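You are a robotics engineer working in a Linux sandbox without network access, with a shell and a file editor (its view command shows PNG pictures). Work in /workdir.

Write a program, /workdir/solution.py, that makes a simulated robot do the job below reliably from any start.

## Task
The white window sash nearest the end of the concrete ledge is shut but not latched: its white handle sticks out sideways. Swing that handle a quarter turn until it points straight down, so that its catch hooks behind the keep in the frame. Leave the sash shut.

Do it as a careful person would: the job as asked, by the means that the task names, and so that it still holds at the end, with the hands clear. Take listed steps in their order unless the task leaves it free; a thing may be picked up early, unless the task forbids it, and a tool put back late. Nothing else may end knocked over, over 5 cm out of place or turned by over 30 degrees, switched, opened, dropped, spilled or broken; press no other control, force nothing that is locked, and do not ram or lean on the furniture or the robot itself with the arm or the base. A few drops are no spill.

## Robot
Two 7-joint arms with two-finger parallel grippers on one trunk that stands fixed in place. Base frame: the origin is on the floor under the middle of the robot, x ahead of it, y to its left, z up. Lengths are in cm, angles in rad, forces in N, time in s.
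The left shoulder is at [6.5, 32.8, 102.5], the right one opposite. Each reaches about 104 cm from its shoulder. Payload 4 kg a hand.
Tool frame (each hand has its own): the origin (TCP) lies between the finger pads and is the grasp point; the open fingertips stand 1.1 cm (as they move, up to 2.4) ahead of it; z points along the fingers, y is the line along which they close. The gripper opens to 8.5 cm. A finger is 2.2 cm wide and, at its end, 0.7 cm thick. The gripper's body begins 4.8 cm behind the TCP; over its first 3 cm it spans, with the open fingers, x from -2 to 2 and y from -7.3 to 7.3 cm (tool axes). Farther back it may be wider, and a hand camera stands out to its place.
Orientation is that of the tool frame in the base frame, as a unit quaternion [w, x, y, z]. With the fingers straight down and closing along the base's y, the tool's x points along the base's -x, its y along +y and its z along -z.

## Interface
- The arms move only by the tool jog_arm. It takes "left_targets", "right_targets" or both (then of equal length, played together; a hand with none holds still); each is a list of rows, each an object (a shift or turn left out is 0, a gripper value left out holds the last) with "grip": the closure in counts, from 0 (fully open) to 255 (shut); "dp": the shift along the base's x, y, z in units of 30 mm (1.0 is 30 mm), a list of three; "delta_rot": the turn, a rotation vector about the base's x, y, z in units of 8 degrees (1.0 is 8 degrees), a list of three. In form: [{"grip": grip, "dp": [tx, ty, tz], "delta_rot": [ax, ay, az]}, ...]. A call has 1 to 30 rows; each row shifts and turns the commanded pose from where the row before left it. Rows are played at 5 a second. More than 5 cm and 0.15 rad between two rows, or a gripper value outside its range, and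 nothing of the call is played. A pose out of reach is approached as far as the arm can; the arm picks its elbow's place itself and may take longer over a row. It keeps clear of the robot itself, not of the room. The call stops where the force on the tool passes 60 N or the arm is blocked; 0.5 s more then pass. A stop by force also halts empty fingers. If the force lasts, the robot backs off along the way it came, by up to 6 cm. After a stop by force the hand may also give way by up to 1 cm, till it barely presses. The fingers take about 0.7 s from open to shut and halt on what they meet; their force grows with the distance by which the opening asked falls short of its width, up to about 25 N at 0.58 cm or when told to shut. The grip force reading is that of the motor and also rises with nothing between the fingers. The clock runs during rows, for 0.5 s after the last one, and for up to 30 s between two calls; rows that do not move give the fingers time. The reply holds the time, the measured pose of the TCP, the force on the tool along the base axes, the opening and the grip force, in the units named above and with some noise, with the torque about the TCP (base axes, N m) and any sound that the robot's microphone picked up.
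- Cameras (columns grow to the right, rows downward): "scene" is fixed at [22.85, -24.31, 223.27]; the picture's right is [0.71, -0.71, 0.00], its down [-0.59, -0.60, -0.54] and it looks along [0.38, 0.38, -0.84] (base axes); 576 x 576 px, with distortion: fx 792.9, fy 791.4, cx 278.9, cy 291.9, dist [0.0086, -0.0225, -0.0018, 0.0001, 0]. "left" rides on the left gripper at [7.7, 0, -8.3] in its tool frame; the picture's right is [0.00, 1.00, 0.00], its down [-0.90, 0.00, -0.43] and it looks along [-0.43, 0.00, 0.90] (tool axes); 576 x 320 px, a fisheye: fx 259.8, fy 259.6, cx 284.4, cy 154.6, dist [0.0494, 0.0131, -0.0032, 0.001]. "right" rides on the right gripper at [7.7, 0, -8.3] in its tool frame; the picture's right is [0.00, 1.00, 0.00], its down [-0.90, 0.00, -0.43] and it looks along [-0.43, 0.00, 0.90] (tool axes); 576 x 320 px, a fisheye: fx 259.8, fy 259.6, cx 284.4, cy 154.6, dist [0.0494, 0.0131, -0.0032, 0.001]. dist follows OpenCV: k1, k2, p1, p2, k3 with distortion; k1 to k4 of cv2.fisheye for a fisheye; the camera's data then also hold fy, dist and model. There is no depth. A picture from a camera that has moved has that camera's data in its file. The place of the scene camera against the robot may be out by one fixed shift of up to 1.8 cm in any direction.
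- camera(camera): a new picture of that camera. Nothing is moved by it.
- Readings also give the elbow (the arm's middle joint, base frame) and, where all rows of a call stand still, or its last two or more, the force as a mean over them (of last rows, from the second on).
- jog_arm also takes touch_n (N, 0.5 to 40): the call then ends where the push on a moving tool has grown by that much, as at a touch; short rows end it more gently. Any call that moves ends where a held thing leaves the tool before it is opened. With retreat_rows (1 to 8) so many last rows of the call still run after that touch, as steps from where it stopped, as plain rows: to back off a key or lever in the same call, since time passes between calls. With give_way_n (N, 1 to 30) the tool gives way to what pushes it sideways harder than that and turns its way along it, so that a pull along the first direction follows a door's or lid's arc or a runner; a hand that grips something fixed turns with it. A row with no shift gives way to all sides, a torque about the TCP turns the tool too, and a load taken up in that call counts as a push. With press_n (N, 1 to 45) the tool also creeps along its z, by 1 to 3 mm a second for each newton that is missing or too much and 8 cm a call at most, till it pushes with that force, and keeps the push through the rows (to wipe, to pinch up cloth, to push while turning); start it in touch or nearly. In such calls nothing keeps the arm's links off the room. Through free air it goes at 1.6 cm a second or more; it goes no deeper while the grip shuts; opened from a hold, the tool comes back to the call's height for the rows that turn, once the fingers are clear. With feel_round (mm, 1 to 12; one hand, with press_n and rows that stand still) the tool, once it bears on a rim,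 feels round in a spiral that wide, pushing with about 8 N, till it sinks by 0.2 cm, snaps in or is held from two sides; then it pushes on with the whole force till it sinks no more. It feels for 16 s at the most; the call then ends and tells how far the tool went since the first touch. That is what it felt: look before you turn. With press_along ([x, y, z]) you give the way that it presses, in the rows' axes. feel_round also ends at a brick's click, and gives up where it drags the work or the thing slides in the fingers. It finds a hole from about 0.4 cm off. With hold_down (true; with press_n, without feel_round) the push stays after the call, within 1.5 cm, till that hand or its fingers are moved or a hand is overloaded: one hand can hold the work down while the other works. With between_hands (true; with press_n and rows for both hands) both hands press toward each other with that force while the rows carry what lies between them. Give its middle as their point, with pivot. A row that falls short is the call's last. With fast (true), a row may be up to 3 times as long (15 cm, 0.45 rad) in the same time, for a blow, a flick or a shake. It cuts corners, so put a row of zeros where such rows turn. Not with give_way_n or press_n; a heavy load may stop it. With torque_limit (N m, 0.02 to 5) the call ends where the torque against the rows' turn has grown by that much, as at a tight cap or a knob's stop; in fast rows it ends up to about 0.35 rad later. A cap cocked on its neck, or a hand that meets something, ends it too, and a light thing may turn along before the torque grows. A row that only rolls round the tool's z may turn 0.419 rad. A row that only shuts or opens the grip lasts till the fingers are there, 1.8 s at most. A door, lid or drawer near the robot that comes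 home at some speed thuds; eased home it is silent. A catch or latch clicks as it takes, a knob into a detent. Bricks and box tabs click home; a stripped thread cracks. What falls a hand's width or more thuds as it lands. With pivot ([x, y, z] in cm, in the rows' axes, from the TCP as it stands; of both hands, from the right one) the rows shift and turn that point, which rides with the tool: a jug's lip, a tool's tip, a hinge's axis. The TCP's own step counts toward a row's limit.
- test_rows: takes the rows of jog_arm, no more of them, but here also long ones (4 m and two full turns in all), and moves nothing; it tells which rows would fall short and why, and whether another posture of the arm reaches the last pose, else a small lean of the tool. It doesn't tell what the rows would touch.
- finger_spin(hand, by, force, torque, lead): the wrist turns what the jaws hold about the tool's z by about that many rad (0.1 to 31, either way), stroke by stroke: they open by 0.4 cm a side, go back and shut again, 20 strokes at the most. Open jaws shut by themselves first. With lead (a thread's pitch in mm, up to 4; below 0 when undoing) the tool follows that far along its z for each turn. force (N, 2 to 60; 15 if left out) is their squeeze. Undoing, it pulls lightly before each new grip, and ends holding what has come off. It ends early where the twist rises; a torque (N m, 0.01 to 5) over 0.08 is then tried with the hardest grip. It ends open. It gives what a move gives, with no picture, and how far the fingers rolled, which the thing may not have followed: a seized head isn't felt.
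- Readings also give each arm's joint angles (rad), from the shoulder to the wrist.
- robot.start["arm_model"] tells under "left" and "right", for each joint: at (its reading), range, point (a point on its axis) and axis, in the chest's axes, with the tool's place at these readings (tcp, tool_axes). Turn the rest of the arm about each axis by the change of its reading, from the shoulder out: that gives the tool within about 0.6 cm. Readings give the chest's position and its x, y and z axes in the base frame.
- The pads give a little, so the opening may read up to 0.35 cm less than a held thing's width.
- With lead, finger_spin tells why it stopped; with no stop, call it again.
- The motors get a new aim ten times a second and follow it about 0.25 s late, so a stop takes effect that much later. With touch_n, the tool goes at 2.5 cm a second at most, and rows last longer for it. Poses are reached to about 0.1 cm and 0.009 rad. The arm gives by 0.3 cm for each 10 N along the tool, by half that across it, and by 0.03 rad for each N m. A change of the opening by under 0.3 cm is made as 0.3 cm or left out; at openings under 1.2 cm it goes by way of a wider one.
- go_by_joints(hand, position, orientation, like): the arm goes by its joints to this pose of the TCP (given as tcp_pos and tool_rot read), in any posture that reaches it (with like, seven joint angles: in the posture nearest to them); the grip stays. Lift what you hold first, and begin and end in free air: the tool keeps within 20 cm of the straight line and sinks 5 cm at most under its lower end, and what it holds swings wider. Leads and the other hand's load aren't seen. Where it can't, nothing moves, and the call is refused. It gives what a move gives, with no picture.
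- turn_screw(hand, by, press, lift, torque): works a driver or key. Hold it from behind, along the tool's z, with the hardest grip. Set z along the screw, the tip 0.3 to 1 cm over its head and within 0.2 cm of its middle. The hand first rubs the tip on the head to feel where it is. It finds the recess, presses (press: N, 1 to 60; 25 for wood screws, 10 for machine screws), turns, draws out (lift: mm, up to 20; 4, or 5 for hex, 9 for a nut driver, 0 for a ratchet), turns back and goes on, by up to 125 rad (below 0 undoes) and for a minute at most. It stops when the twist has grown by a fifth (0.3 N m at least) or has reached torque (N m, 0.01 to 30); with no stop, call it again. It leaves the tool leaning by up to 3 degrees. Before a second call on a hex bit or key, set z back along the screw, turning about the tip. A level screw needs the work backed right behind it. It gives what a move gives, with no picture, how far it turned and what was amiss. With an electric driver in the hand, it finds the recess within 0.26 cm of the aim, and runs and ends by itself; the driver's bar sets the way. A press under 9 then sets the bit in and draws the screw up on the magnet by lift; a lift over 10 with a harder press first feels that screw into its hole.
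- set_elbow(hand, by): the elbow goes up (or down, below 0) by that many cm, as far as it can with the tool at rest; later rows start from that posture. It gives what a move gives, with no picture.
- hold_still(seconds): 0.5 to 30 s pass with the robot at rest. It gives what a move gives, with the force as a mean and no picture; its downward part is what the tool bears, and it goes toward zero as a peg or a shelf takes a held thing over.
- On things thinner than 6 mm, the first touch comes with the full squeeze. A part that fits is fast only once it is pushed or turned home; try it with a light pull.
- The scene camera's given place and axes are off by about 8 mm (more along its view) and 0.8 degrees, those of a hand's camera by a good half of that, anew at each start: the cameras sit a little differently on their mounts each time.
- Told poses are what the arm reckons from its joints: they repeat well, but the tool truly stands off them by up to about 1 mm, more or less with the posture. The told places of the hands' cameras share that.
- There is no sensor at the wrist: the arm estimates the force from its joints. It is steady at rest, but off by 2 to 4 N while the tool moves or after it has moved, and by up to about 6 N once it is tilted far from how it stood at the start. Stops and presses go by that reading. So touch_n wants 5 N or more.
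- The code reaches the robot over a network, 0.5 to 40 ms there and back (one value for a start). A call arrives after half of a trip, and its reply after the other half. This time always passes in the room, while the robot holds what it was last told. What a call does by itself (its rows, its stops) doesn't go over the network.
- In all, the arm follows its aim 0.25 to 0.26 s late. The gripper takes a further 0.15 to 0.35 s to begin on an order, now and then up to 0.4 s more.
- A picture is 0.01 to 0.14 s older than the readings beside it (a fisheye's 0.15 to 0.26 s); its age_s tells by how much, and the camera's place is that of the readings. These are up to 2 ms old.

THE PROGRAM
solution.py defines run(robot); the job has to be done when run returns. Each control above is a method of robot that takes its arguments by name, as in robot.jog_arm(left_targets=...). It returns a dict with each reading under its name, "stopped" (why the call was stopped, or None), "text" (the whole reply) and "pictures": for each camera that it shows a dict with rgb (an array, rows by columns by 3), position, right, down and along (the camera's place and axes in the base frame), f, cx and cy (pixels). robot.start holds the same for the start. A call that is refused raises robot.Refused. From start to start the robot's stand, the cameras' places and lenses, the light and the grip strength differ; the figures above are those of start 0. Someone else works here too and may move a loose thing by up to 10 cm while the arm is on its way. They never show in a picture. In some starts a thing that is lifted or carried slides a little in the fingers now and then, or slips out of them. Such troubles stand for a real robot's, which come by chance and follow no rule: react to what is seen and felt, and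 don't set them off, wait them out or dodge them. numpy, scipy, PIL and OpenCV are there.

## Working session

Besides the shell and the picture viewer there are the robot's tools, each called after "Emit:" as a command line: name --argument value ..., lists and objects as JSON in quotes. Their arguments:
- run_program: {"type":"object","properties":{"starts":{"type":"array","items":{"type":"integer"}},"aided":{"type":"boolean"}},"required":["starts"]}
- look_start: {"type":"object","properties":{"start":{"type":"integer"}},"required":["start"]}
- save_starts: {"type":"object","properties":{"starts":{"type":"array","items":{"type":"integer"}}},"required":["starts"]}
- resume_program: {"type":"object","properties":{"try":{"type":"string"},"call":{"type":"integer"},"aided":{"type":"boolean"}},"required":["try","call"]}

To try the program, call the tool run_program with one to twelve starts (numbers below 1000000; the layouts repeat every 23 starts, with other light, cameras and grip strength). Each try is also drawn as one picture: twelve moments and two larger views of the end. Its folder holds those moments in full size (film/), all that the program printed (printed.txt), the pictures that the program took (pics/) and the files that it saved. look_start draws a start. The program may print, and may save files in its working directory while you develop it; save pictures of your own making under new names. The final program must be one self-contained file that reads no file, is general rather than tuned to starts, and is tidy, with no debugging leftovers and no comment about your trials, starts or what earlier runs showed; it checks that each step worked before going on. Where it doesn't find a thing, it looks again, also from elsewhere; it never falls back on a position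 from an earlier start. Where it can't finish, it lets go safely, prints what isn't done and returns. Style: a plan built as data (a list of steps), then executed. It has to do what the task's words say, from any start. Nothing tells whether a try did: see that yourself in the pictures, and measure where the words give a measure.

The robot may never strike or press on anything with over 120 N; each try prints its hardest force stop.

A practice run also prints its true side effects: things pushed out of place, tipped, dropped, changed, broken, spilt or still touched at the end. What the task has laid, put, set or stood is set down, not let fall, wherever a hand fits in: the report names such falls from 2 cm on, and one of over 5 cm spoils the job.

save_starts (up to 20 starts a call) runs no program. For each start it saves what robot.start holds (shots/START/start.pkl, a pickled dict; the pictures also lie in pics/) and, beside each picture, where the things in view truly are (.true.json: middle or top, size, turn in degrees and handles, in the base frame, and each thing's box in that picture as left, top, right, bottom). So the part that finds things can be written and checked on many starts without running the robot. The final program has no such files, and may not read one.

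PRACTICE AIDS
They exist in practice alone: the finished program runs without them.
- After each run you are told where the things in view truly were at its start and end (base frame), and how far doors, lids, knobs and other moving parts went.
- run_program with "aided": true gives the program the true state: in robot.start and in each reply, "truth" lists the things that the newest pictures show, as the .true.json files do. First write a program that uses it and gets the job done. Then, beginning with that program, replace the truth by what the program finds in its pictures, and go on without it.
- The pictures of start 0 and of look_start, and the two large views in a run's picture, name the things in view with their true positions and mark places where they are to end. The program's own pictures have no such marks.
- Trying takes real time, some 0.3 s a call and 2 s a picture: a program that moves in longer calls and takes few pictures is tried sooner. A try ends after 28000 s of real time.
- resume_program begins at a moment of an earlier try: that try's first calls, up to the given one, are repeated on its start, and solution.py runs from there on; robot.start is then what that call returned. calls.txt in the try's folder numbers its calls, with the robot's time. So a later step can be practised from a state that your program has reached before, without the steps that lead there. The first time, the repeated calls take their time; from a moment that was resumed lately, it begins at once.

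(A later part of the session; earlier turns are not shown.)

```bash
cd /workdir && ls -la . dev runs | head -100 && cat dev/vision.py && cat dev/t1.py
```

```text
.:
total 32
drwxr-xr-x  7 agent agent 4096 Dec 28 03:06 .
drwxr-xr-x 22 root  root  4096 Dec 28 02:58 ..
drwxr-xr-x  2 agent agent 4096 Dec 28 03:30 dev
drwxr-xr-x  2 agent agent 4096 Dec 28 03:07 pics
drwxr-xr-x 42 agent agent 4096 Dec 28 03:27 runs
drwxr-xr-x 82 agent agent 4096 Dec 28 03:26 shots
-rw-r--r--  1 agent agent 4010 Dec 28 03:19 solution.py
drwxr-xr-x  3 agent agent 4096 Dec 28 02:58 start0

dev:
total 56
drwxr-xr-x 2 agent agent 4096 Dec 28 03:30 .
drwxr-xr-x 7 agent agent 4096 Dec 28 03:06 ..
-rw-r--r-- 1 agent agent 2330 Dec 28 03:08 explore1.py
-rw-r--r-- 1 agent agent 4088 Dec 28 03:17 explore2.py
-rw-r--r-- 1 agent agent 4010 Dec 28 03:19 explore3.py
-rw-r--r-- 1 agent agent 1857 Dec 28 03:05 kin.py
-rw-r--r-- 1 agent agent  808 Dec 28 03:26 light.py
-rw-r--r-- 1 agent agent  549 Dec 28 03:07 mont.py
-rw-r--r-- 1 agent agent  780 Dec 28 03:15 posture.py
-rw-r--r-- 1 agent agent 1394 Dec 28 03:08 rect.py
-rw-r--r-- 1 agent agent 1068 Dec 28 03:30 t1.py
-rw-r--r-- 1 agent agent  388 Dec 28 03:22 tagmont.py
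-rw-r--r-- 1 agent agent 6260 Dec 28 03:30 vision.py

runs:
total 168
drwxr-xr-x 42 agent agent 4096 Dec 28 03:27 .
drwxr-xr-x  7 agent agent 4096 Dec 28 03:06 ..
drwxr-xr-x  4 agent agent 4096 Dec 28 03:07 003_start0
drwxr-xr-x  3 agent agent 4096 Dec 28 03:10 004_start0
drwxr-xr-x  4 agent agent 4096 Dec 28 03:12 005_start1
drwxr-xr-x  4 agent agent 4096 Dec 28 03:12 005_start10
drwxr-xr-x  4 agent agent 4096 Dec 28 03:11 005_start11
drwxr-xr-x  4 agent agent 4096 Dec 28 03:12 005_start12
drwxr-xr-x  4 agent agent 4096 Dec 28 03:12 005_start2
drwxr-xr-x  4 agent agent 4096 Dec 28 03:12 005_start3
drwxr-xr-x  4 agent agent 4096 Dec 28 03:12 005_start4
drwxr-xr-x  4 agent agent 4096 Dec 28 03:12 005_start5
drwxr-xr-x  4 agent agent 4096 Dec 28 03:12 005_start6
drwxr-xr-x  4 agent agent 4096 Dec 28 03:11 005_start7
drwxr-xr-x  4 agent agent 4096 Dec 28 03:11 005_start8
drwxr-xr-x  4 agent agent 4096 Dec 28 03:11 005_start9
drwxr-xr-x  4 agent agent 4096 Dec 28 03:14 006_start1
drwxr-xr-x  4 agent agent 4096 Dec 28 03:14 006_start2
drwxr-xr-x  4 agent agent 4096 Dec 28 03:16 007_start1
drwxr-xr-x  4 agent agent 4096 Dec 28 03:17 007_start3
drwxr-xr-x  4 agent agent 4096 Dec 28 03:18 008_start1
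drwxr-xr-x  4 agent agent 4096 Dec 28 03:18 008_start3
drwxr-xr-x  4 agent agent 4096 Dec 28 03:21 009_start1
drwxr-xr-x  4 agent agent 4096 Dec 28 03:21 009_start10
drwxr-xr-x  4 agent agent 4096 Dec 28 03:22 009_start11
drwxr-xr-x  4 agent agent 4096 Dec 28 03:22 009_start12
drwxr-xr-x  4 agent agent 4096 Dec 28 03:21 009_start23
drwxr-xr-x  4 agent agent 4096 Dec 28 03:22 009_start29
drwxr-xr-x  4 agent agent 4096 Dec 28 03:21 009_start4
drwxr-xr-x  4 agent agent 4096 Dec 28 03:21 009_start5
drwxr-xr-x  4 agent agent 4096 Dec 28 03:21 009_start6
drwxr-xr-x  4 agent agent 4096 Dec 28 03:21 009_start7
drwxr-xr-x  4 agent agent 4096 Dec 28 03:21 009_start8
drwxr-xr-x  4 agent agent 4096 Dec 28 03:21 009_start9
drwxr-xr-x  4 agent agent 4096 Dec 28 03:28 012_start38
drwxr-xr-x  4 agent agent 4096 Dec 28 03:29 012_start43
drwxr-xr-x  4 agent agent 4096 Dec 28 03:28 012_start46
drwxr-xr-x  4 agent agent 4096 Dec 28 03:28 012_start52
drwxr-xr-x  4 agent agent 4096 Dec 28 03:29 012_start60
drwxr-xr-x  4 agent agent 4096 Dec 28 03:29 012_start61
drwxr-xr-x  4 agent agent 4096 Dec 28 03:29 012_start67
drwxr-xr-x  4 agent agent 4096 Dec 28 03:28 012_start74
from dataclasses import dataclass, field, replace

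import cv2
import numpy as np
from scipy.ndimage import gaussian_filter1d, map_coordinates
from scipy.optimize import least_squares
from scipy.spatial.transform import Rotation

UP = np.array([0.0, 0.0, 1.0])

# The lever's shape (cm): a tapered rod on a spindle, standing off the sash.
LEVER_LENGTH = 12.4
ROOT_RADIUS = 0.95
TIP_RADIUS = 0.76
OVER_GLASS = 4.0        # from here to the tip, the sideways lever lies before the pane


def unit(v):
    return v / np.linalg.norm(v, axis=-1, keepdims=True)


def spin(vector):
    """Rotation matrix of a rotation vector."""
    return Rotation.from_rotvec(vector).as_matrix()


class View:
    """A picture together with its camera's geometry."""

    def __init__(self, picture):
        self.grey = cv2.cvtColor(picture["rgb"], cv2.COLOR_RGB2GRAY)
        self.log = np.log(self.grey.astype(np.float32) + 8)
        self.position = np.array(picture["position"], float)
        self.axes = np.array([picture["right"], picture["down"], picture["along"]], float)
        self.matrix = np.array([[picture["f"], 0, picture["cx"]],
                                [0, picture["fy"], picture["cy"]], [0, 0, 1]])
        self.dist = np.array(picture["dist"], float)
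        self.fisheye = picture["model"] == "fisheye"

    def rays(self, pixels):
        """Base-frame directions of pixels."""
        undistort = cv2.fisheye.undistortPoints if self.fisheye else cv2.undistortPoints
        flat = undistort(pixels.reshape(-1, 1, 2).astype(float), self.matrix, self.dist)[:, 0]
        return unit(np.c_[flat, np.ones(len(flat))] @ self.axes)

    def project(self, points, mount=np.zeros(6)):
        """Pixels of base-frame points in a fisheye that is off by mount (shift, turn)."""
        local = ((points - self.position) @ self.axes.T - mount[:3]) @ spin(mount[3:])
        radius = np.hypot(local[..., 0], local[..., 1]) + 1e-9
        angle = np.arctan2(radius, local[..., 2])
        scale = angle * np.polyval([*self.dist[::-1], 1], angle ** 2) / radius
        return local[..., :2] * scale[..., None] * self.matrix.diagonal()[:2] + self.matrix[:2, 2]

    def sample(self, points, mount=np.zeros(6)):
        """Log brightness at base-frame points; NaN outside the picture."""
        pixels = self.project(points, mount)
        return map_coordinates(self.log, [pixels[..., 1], pixels[..., 0]], order=1, cval=np.nan)


def wall_normal(views):
    """Level direction, away from the robot, square to most of the level lines in view."""
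    planes, lengths = [], []
    for view in views:
        found = cv2.createLineSegmentDetector().detect(view.grey)[0]
        if found is not None:
            a, b = found[:, 0, :2], found[:, 0, 2:]
            planes.append(unit(np.cross(view.rays(a), view.rays(b))))
            lengths.append(np.linalg.norm(a - b, axis=1))
    planes, lengths = np.concatenate(planes), np.concatenate(lengths)
    keep = (lengths > 25) & (np.abs(planes[:, 2]) > 0.05)
    planes, lengths = planes[keep], lengths[keep]
    bearings = np.radians(np.arange(-90, 90, 0.1))
    normals = np.c_[np.cos(bearings), np.sin(bearings), np.zeros_like(bearings)]
    misfit = np.cross(UP, normals) @ planes.T / (0.01 + 0.6 / lengths)
    return normals[np.argmax(np.exp(-0.5 * misfit ** 2) @ lengths)]


@dataclass(frozen=True)
class Handle:
    root: np.ndarray        # where the lever's middle line meets the spindle
    normal: np.ndarray      # along the spindle, into the window
    side: int               # +1: the unlatched lever points left, seen from the room
    angle: float = 0.0      # rad; 0 is sideways, pi/2 is straight down
    mount: np.ndarray = field(default_factory=lambda: np.zeros(6))  # the camera's error

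    @property
    def sideways(self):
        return self.side * np.cross(UP, self.normal)

    def lever(self, angle):
        return np.cos(angle) * self.sideways - np.sin(angle) * UP

    def swing(self, angle):
        return self.lever(angle + np.pi / 2)


def search_lever(views, normal):
    """Sweep planes along the wall's normal for a light, level rod with one free end."""
    cell, focal, half = 0.4, 300.0, np.array([420, 300])
    left = np.cross(UP, normal)
    middle = np.mean([view.position for view in views], axis=0)
    columns, rows = np.meshgrid(np.arange(-half[0], half[0]), np.arange(-half[1], half[1]))
    grid = focal * normal - columns[..., None] * left - rows[..., None] * UP
    upright = [view.sample(view.position + grid) for view in views]
    size = np.array([250, 200])

    def shifted(image, right, down):
        return np.roll(image, (-round(down / cell), -round(right / cell)), axis=(0, 1))

    best = (-np.inf, None)
    for depth in np.arange(25.0, 90.0, 1.0):
        scores = {1: [], -1: []}
        for view, image in zip(views, upright):
            offset = middle + depth * normal - view.position
            zoom = focal / (offset @ normal)
            corner = half - zoom * (np.array([offset @ left, offset @ UP]) + cell * size / 2)
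            plane = cv2.warpAffine(image, np.c_[zoom * cell * np.eye(2), corner], tuple(size),
                                   flags=cv2.INTER_LINEAR | cv2.WARP_INVERSE_MAP, borderValue=np.nan)
            plane = cv2.sepFilter2D(plane, -1, np.ones(5) / 5, np.ones(3) / 3)
            above, below = shifted(plane, 0, -1.6), shifted(plane, 0, 1.6)
            rod = plane - np.maximum(above, below)
            for side in scores:
                parts = [shifted(rod, side * x, 0) for x in (1.2, 3.2, 5.2, 7.2)]
                parts.append(shifted(plane, side * 1.2, 0) - shifted(plane, -side * 1.2, 0))
                scores[side].append(np.min(parts, axis=0) + np.mean(parts, axis=0))
        for side, per_view in scores.items():
            score = np.nan_to_num(np.min(per_view, axis=0) + np.mean(per_view, axis=0), nan=-1) / 4
            row, column = np.unravel_index(np.argmax(score), score.shape)
            if score[row, column] > best[0]:
                right, down = cell * (np.array([column, row]) - size / 2)
                tip = middle + depth * normal - right * left - down * UP
                best = (score[row, column], Handle(tip - side * LEVER_LENGTH * left, normal, side))
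    return best
import sys,glob,pickle,time
sys.path.insert(0,'/workdir/dev')
from vision import *
np.set_printoptions(precision=2,suppress=True)
az=lambda n:np.degrees(np.arctan2(n[1],n[0]))+45
E=[]
for s in range(80):
    P=pickle.load(open(f'/workdir/shots/{s}/start.pkl','rb'))['pictures']
    E.append([az(wall_normal([View(P[k]) for k in ks])) for ks in (['scene'],['scene','left','right'],['right'])])
E=np.array(E);print(E.std(0),np.abs(E).max(0))
for d in sorted(glob.glob('/workdir/runs/009*')+glob.glob('/workdir/runs/012*')):
    t,shots=pickle.load(open(d+'/shots.pkl','rb'));P=pickle.load(open(d+'/startpics.pkl','rb'))
    V={tag:View(p) for tag,p,_ in shots}
    S=[V[k] for k in ('s0','s1','s2')]
    n0=wall_normal([View(p) for p in P.values()]);n=wall_normal(S+[View(p) for p in P.values()])
    t0=time.time();sc,h=search_lever(S,n)
    N=np.array([1,-1,0])/2**.5;u=np.cross(UP,N);e=h.root-(np.array(t['pivot'])-4.3*N)
    print(d[-9:],'az %.2f %.2f %.2f'%(az(n0),az(wall_normal(S)),az(n)),'score %.3f'%sc,h.side,np.array([e@u,e@N,e[2]]),'%.1fs'%(time.time()-t0))
```

```bash
cd /workdir && cat dev/explore3.py && cat dev/tagmont.py dev/mont.py dev/rect.py
```

```text
import pickle
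import numpy as np
from scipy.spatial.transform import Rotation as Rot
UP=np.array([0,0,1.])
def pose(r,h='left'):
    q=r[h+'_tool_rot']
    return np.array(r[h+'_tcp_pos']),Rot.from_quat([q[1],q[2],q[3],q[0]]).as_matrix()
def fr(x,z): return np.c_[x,np.cross(z,x),z]
def run(robot):
    log=open('log.txt','w')
    def print(*a): log.write(' '.join(map(str,a))+'\n');log.flush()
    st={'r':robot.start};st['aim']=pose(robot.start)
    shots=[]
    t=robot.start['truth'][0]
    piv=np.array(t['pivot']);n=np.array(t['axis']);n/=np.linalg.norm(n);u=np.cross(UP,n)
    def polar(r):
        p,R=pose(r);d=p-piv;a=np.arctan2(-d[2],d@u);rad=np.cos(a)*u-np.sin(a)*UP;tan=np.cross(-n,rad)
        return a,rad,tan
    def show(r,tag):
        p,R=pose(r);d=p-piv;a,rad,tan=polar(r)
        F=np.array(r['left_contact_force']);T=np.array(r['left_wrist_torque'])
        now=[t['now'] for t in r.get('truth',[])]
        known=('time','left_','right_','chest','left joints')
        print(tag,r['time'],r['stopped'],'ang %.1f roll %.1f tilt %.1f r %.2f d %.2f'%(np.degrees(a),np.degrees(np.arctan2(R[2,0],-R[:,0]@u)),np.degrees(np.arccos(min(1,R[:,2]@n))),np.hypot(d[2],d@u),d@n),'Ft %.1f Fr %.1f Fn %.1f Tn %.2f'%(F@tan,F@rad,F@n,T@n),'w',r['left_gripper_width'],now,'lead %.2f'%((st['aim'][0]-p)@tan),np.round(r['left_joint angles'],1),np.round(r['left_elbow']),[l for l in r['text'].split('\n') if not l.startswith(known)])
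    def go(p,R,tag='',step=4.0,turn=0.13,rest=0,**kw):
        p0,R0=st['aim']
        w=Rot.from_matrix(R@R0.T).as_rotvec();d=np.array(p)-p0
        k=int(max(1,np.ceil(np.linalg.norm(d)/step),np.ceil(np.linalg.norm(w)/turn)))
        rows=[{'dp':list(d/k/3),'delta_rot':list(np.degrees(w)/k/8)}]*k+[{}]*rest
        r=robot.jog_arm(left_targets=rows,**kw);st['r']=r;st['aim']=(np.array(p),R);show(r,tag)
        assert 'out of reach' not in r['text']
        return r
    def snap(tag):
        r=robot.camera(camera='left')
        shots.append((tag,r['pictures']['left'],pose(st['r'])))
    home=st['aim'][0]
    rng=np.random.default_rng(int(robot.start['pictures']['scene']['position'][0]*100))
    tilt=Rot.from_rotvec(-u*np.radians(15)).as_matrix()
    like=np.array([1.2,-0.9,0.85,2.0,0.0,0.6,0.6])
    if robot.start['left_joint angles'][2]<0: like[:3]=like[0]-np.pi,-like[1],like[2]-np.pi
    q=Rot.from_matrix(fr(UP,n)).as_quat()
    st['aim']=(home+20*UP+4*n,fr(UP,n))
    r=st['r']=robot.go_by_joints(hand='left',position=list(st['aim'][0]),orientation=[q[3],q[0],q[1],q[2]],like=list(like));show(r,'joints');r=st['r']=robot.set_elbow(hand='left',by=114-r['left_elbow'][2]);show(r,'elbow');st['aim']=pose(r)
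    for k,(a,c) in enumerate([(0,20),(-12,27),(0,34)]):
        go(home+c*UP+a*u+4*n,tilt@fr(UP,n),f's{k}',rest=2);snap(f's{k}')
    e=rng.normal(0,0.5,3)
    for k,(x,a,c) in enumerate([(UP,13,2),(UP,-1,0),(-u,6,5),(-u,6,-5)]):
        go(piv+e+a*u-15*n+c*UP,fr(x,n),f'c{k}',rest=2);snap(f'c{k}')
    G=9.5
    go(piv+G*u-11*n,fr(-u,n),'pre')
    go(piv+G*u-4.3*n,fr(-u,n),'in',touch_n=8)
    r=robot.jog_arm(left_targets=[{'grip':255}]);st['r']=r;show(r,'grip')
    stall=0
    for k in range(30):
        a,rad,tan=polar(st['r']);p,R=pose(st['r'])
        lead=(st['aim'][0]-p)@tan
        step=np.radians(np.clip(90-np.degrees(a),3,10))
        Rk=Rot.from_rotvec(-n*min(a+step,np.pi/2)).as_matrix()
        Rp=Rot.from_rotvec(-n*(a+step)).as_matrix()
        r=go(piv+Rp@(G*u-4.0*n-lead*UP),Rk@fr(-u,n),f'turn{k}',step=0.5,rest=2)
        if polar(r)[0]-a<np.radians(0.7) and a>np.radians(80): stall+=1
        if stall==2: break
    p,R=pose(st['r'])
    go(p,R,'relax',step=0.5,rest=2)
    r=robot.jog_arm(left_targets=[{'grip':0}]);st['r']=r;show(r,'open')
    go(piv-G*UP-15*n,fr(UP,n),'out')
    for k,(a,c) in enumerate([(0,-3),(-8,-3),(-17,-3),(8,-3)]):
        go(piv+a*u-15*n+c*UP,fr(UP,n),f'e{k}',rest=2);snap(f'e{k}')
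    pickle.dump((t,shots),open('shots.pkl','wb'))
    pickle.dump(robot.start['pictures'],open('startpics.pkl','wb'))
import sys,glob,pickle,cv2
sys.path.insert(0,'/workdir/dev')
from mont import mont
ims=[]
for d in sorted(glob.glob(sys.argv[2])):
    t,shots=pickle.load(open(d+'/shots.pkl','rb'))
    for tag,p,_ in shots:
        if tag in sys.argv[3:]:
            i=p['rgb'][...,::-1].copy();cv2.putText(i,d[-8:]+' '+tag,(40,310),0,0.5,(0,0,255),1);ims.append(i)
cv2.imwrite(sys.argv[1],mont(ims,3))
import sys,glob,cv2,numpy as np
def mont(ims,cols=3):
    h=max(i.shape[0] for i in ims);w=max(i.shape[1] for i in ims)
    ims=[cv2.copyMakeBorder(i,0,h-i.shape[0],0,w-i.shape[1],cv2.BORDER_CONSTANT) for i in ims]
    while len(ims)%cols: ims.append(ims[0]*0)
    return np.vstack([np.hstack(ims[i:i+cols]) for i in range(0,len(ims),cols)])
if __name__=='__main__':
    ims=[]
    for f in sys.argv[3:]:
        i=cv2.imread(f);cv2.putText(i,f[-30:],(40,14),0,0.45,(0,0,255),1);ims.append(i)
    cv2.imwrite(sys.argv[1],mont(ims,int(sys.argv[2])))
import pickle,sys,cv2,numpy as np
sys.path.insert(0,'/workdir/dev')
from mont import mont
UP=np.array([0,0,1.])
def project(p,X):
    c=(X-p['position'])@np.array([p['right'],p['down'],p['along']]).T
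    r=np.hypot(c[...,0],c[...,1])+1e-9;th=np.arctan2(r,c[...,2]);k=p['dist']
    s=th*(1+k[0]*th**2+k[1]*th**4+k[2]*th**6+k[3]*th**8)/r
    return np.stack([p['f']*s*c[...,0]+p['cx'],p['fy']*s*c[...,1]+p['cy']],-1)
def ortho(p,o,ex,ey,xr,yr,res):
    xs=np.arange(*xr,res);ys=np.arange(*yr,res)
    X=o+xs[None,:,None]*ex+ys[:,None,None]*ey
    uv=project(p,X).astype(np.float32)
    return cv2.remap(p['rgb'],uv[...,0],uv[...,1],cv2.INTER_CUBIC)[...,::-1].copy()
if __name__=='__main__':
    t,shots=pickle.load(open(sys.argv[1],'rb'))
    piv=np.array(t['pivot']);n=np.array(t['axis']);n/=np.linalg.norm(n);u=np.cross(UP,n)
    ims=[]
    for tag,p,_ in shots:
        if tag in sys.argv[3:]:
            im=ortho(p,piv-float(sys.argv[2])*n,-u,-UP,(-14,7),(-6,6),0.025)
            for x in range(-14,8):
                cv2.line(im,(int((x+14)*40),0),(int((x+14)*40),10 if x else 30),(0,0,255))
            for y in range(-6,7):
                cv2.line(im,(0,int((y+6)*40)),(10 if y else 30,int((y+6)*40)),(0,0,255))
            cv2.drawMarker(im,(560,240),(0,0,255));cv2.putText(im,tag,(40,40),0,0.7,(0,0,255))
            ims.append(im)
    cv2.imwrite('/workdir/pics/a.png',mont(ims,2))
```

```bash
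cd /workdir && python dev/tagmont.py pics/a.png 'runs/012_start4[36]' s0 s1 s2 c0 c1 c2 c3 && python dev/tagmont.py pics/b.png 'runs/012_start[46][37]' e0 e1 e2 e3 && cat runs/012_start43/log.txt | cut -c1-200
```

```text
joints 5.5 None ang 74.7 roll 90.0 tilt 0.1 r 6.13 d -49.63 Ft -2.3 Fr 0.8 Fn 0.5 Tn 0.10 w 8.51 [90.0] lead -0.00 [ 0.7 -0.7  1.   2.1 -1.1  0.9  1.7] [-13.  50. 136.] []
elbow 10.4 None ang 74.9 roll 90.1 tilt 0.2 r 6.08 d -49.65 Ft -2.3 Fr 1.1 Fn 0.4 Tn 0.21 w 8.51 [90.0] lead -0.02 [ 1.5 -1.3  0.6  2.1  0.8  0.6 -0.1] [  2.  73. 115.] []
s0 11.9 None ang 74.3 roll 90.2 tilt 14.8 r 6.10 d -49.69 Ft -2.3 Fr 0.3 Fn 1.0 Tn 0.39 w 8.51 [90.0] lead 0.04 [ 1.4 -1.3  0.7  2.3  1.   0.2 -0.2] [  0.  73. 112.] []
s1 13.7 None ang -174.1 roll 90.1 tilt 15.0 r 10.43 d -49.60 Ft 0.3 Fr -3.7 Fn -0.3 Tn 0.46 w 8.51 [90.0, 0.0] lead 0.04 [ 1.1 -1.   0.4  2.3  0.8 -0.  -0.4] [-10.  65. 124.] []
s2 15.4 None ang -78.2 roll 90.2 tilt 15.0 r 8.25 d -49.65 Ft 3.6 Fr 0.5 Fn -0.1 Tn 0.44 w 8.51 [90.0, 0.0] lead -0.09 [ 1.5 -1.2  0.5  1.9  0.9  0.4 -0.2] [  4.  72. 119.] []
c0 18.3 None ang -11.6 roll 90.0 tilt 0.2 r 13.08 d -15.24 Ft 0.1 Fr 2.6 Fn 0.1 Tn 0.13 w 8.51 [90.0, 0.0, 0.0] lead 0.04 [ 2.4 -1.   1.2  1.3  1.   0.5  0. ] [ 31.  56. 127.] []
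c1 20.1 None ang -152.5 roll 90.0 tilt 0.2 r 1.28 d -15.29 Ft 1.0 Fr -3.5 Fn 0.4 Tn 0.13 w 8.51 [90.0, 0.0] lead -0.04 [ 2.2 -0.5  1.4  1.7  1.  -0.  -0.5] [ 19.  49. 139.] []
c2 23.6 None ang -43.4 roll 0.0 tilt 0.2 r 8.02 d -15.29 Ft 2.5 Fr 2.6 Fn 0.2 Tn 0.12 w 8.51 [90.0, 0.0] lead -0.10 [ 2.4 -0.9  1.1  1.4  1.4  0.6  1.2] [ 32.  54. 128.] []
c3 25.2 None ang 36.9 roll 0.0 tilt 0.2 r 7.32 d -15.32 Ft -1.8 Fr 1.6 Fn -0.2 Tn 0.23 w 8.51 [90.0, 0.0] lead 0.06 [ 2.3 -1.   1.2  1.7  1.7  0.3  0.8] [ 30.  58. 127.] []
pre 26.2 None ang 0.2 roll 0.1 tilt 0.4 r 9.58 d -10.92 Ft 0.9 Fr 1.9 Fn 1.1 Tn 0.06 w 8.51 [90.0, 0.0] lead -0.03 [ 2.5 -1.   1.2  1.4  1.4  0.5  1.3] [ 36.  54. 124.] []
in 29.4 None ang 0.7 roll 0.1 tilt 0.2 r 9.56 d -4.29 Ft 0.3 Fr 3.0 Fn -0.1 Tn 0.05 w 8.51 [90.0, 0.0] lead -0.12 [ 2.7 -1.1  1.2  1.2  1.4  0.5  1.4] [ 39.  48. 124.] []
grip 31.1 None ang 0.1 roll 0.0 tilt 0.2 r 9.57 d -4.31 Ft -0.7 Fr 2.6 Fn 1.5 Tn 0.12 w 1.63 [90.0, 0.0] lead -0.02 [ 2.7 -1.1  1.2  1.2  1.4  0.5  1.4] [ 39.  48. 124.] []
turn0 32.9 None ang 6.1 roll 8.6 tilt 0.5 r 9.52 d -4.28 Ft -8.5 Fr 3.6 Fn -4.0 Tn 0.69 w 1.76 [84.0, -0.0] lead 0.64 [ 2.7 -1.1  1.3  1.2  1.5  0.4  1.1] [ 39.  48. 124.] []
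turn1 34.6 None ang 14.7 roll 15.2 tilt 0.6 r 9.56 d -4.31 Ft -12.7 Fr 3.0 Fn -0.8 Tn 0.28 w 1.68 [75.3, -0.0] lead 0.87 [ 2.7 -1.   1.3  1.3  1.5  0.4  1. ] [ 38.  49. 124.] []
turn2 36.3 None ang 23.7 roll 24.0 tilt 0.6 r 9.57 d -4.26 Ft -13.0 Fr 3.2 Fn -2.3 Tn 0.33 w 1.63 [66.3, -0.0] lead 1.04 [ 2.6 -1.   1.4  1.3  1.6  0.3  0.7] [ 38.  50. 124.] []
turn3 38.0 None ang 33.1 roll 33.4 tilt 0.8 r 9.57 d -4.31 Ft -15.5 Fr 1.1 Fn -1.6 Tn 0.25 w 1.63 [56.9, -0.0] lead 1.14 [ 2.6 -1.   1.4  1.4  1.7  0.3  0.4] [ 38.  50. 125.] []
turn4 39.7 None ang 42.7 roll 42.9 tilt 0.8 r 9.58 d -4.29 Ft -17.6 Fr -0.8 Fn -1.1 Tn 0.17 w 1.63 [47.2, -0.0] lead 1.22 [ 2.6 -1.1  1.4  1.4  1.9  0.3  0.1] [ 38.  50. 124.] []
turn5 41.5 None ang 52.2 roll 52.4 tilt 0.8 r 9.58 d -4.28 Ft -16.6 Fr -1.3 Fn -1.9 Tn 0.23 w 1.63 [37.7, -0.0] lead 1.30 [ 2.6 -1.1  1.3  1.5  2.   0.4 -0.2] [ 39.  50. 122.] []
turn6 43.2 None ang 61.8 roll 62.0 tilt 1.0 r 9.58 d -4.27 Ft -17.8 Fr -1.6 Fn -3.3 Tn 0.33 w 1.63 [28.2, -0.0] lead 1.36 [ 2.7 -1.2  1.2  1.5  2.1  0.5 -0.4] [ 41.  50. 119.] []
turn7 44.9 None ang 71.2 roll 71.3 tilt 0.9 r 9.57 d -4.29 Ft -17.5 Fr -1.6 Fn -0.1 Tn 0.27 w 1.63 [18.8, -0.0] lead 1.46 [ 2.7 -1.2  1.2  1.5  2.2  0.6 -0.5] [ 42.  49. 118.] []
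turn8 46.6 None ang 80.4 roll 80.8 tilt 1.3 r 9.54 d -4.28 Ft -16.2 Fr -1.7 Fn -4.5 Tn 0.31 w 1.63 [9.5, -0.0] lead 1.59 [ 2.7 -1.3  1.1  1.6  2.2  0.7 -0.7] [ 43.  48. 116.] []
turn9 48.3 None ang 89.4 roll 89.9 tilt 1.2 r 9.57 d -4.26 Ft -16.8 Fr -0.5 Fn -3.8 Tn 0.48 w 1.63 [0.6, -0.0] lead 1.68 [ 2.8 -1.3  1.1  1.6  2.2  0.8 -0.8] [ 44.  46. 115.] []
turn10 49.6 None ang 90.0 roll 90.0 tilt 1.3 r 9.57 d -4.25 Ft -20.3 Fr -2.4 Fn -3.6 Tn 0.22 w 1.63 [-0.0, -0.0] lead 2.09 [ 2.8 -1.3  1.1  1.6  2.3  0.8 -0.9] [ 44.  46. 115.] []
turn11 50.8 None ang 90.0 roll 90.0 tilt 1.5 r 9.57 d -4.25 Ft -24.3 Fr -1.9 Fn -3.3 Tn 0.30 w 1.63 [-0.0, -0.0] lead 2.59 [ 2.8 -1.3  1.1  1.6  2.3  0.8 -0.9] [ 44.  46. 115.] []
relax 52.9 None ang 89.9 roll 90.0 tilt 1.2 r 9.57 d -4.24 Ft -2.1 Fr 0.0 Fn -2.1 Tn 0.21 w 1.63 [0.0, -0.0] lead 0.01 [ 2.8 -1.3  1.1  1.6  2.2  0.8 -0.9] [ 44.  46. 115.] []
open 54.4 None ang 89.6 roll 89.9 tilt 1.4 r 9.59 d -4.14 Ft -3.3 Fr 0.8 Fn -1.3 Tn 0.19 w 8.48 [0.0, 0.0] lead 0.06 [ 2.8 -1.3  1.1  1.6  2.3  0.8 -0.9] [ 44.  46. 114.] []
out 55.5 None ang 89.6 roll 89.7 tilt 0.2 r 9.49 d -15.00 Ft -2.3 Fr 0.9 Fn 0.7 Tn 0.25 w 8.48 [0.0, 0.0] lead 0.07 [ 2.5 -1.3  1.   1.9  2.2  0.8 -0.9] [ 40.  55. 115.] []
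e0 56.8 None ang 89.3 roll 89.8 tilt 0.2 r 2.98 d -14.91 Ft -2.5 Fr 0.5 Fn 0.4 Tn 0.25 w 8.48 [0.0, 0.0] lead 0.04 [ 2.6 -1.2  0.9  1.7  2.   0.8 -0.8] [ 38.  54. 120.] []
e1 58.4 None ang 159.1 roll 89.8 tilt 0.2 r 8.50 d -14.94 Ft -1.5 Fr -3.7 Fn 0.3 Tn 0.15 w 8.48 [0.0, 0.0] lead 0.05 [ 2.6 -1.1  0.9  1.8  2.1  0.9 -1. ] [ 39.  50. 123.] []
e2 59.9 None ang 170.1 roll 89.8 tilt 0.2 r 17.21 d -14.96 Ft -0.5 Fr -3.3 Fn 0.2 Tn 0.23 w 8.48 [0.0] lead -0.03 [ 2.8 -1.   1.   1.9  2.2  1.1 -1.3] [ 39.  44. 127.] []
e3 62.2 None ang 20.3 roll 89.9 tilt 0.2 r 8.66 d -14.94 Ft -0.0 Fr 2.1 Fn 0.4 Tn 0.23 w 8.48 [0.0, 0.0, 0.0] lead 0.04 [ 2.5 -1.2  0.9  1.6  1.8  0.7 -0.5] [ 38.  56. 117.] []
```

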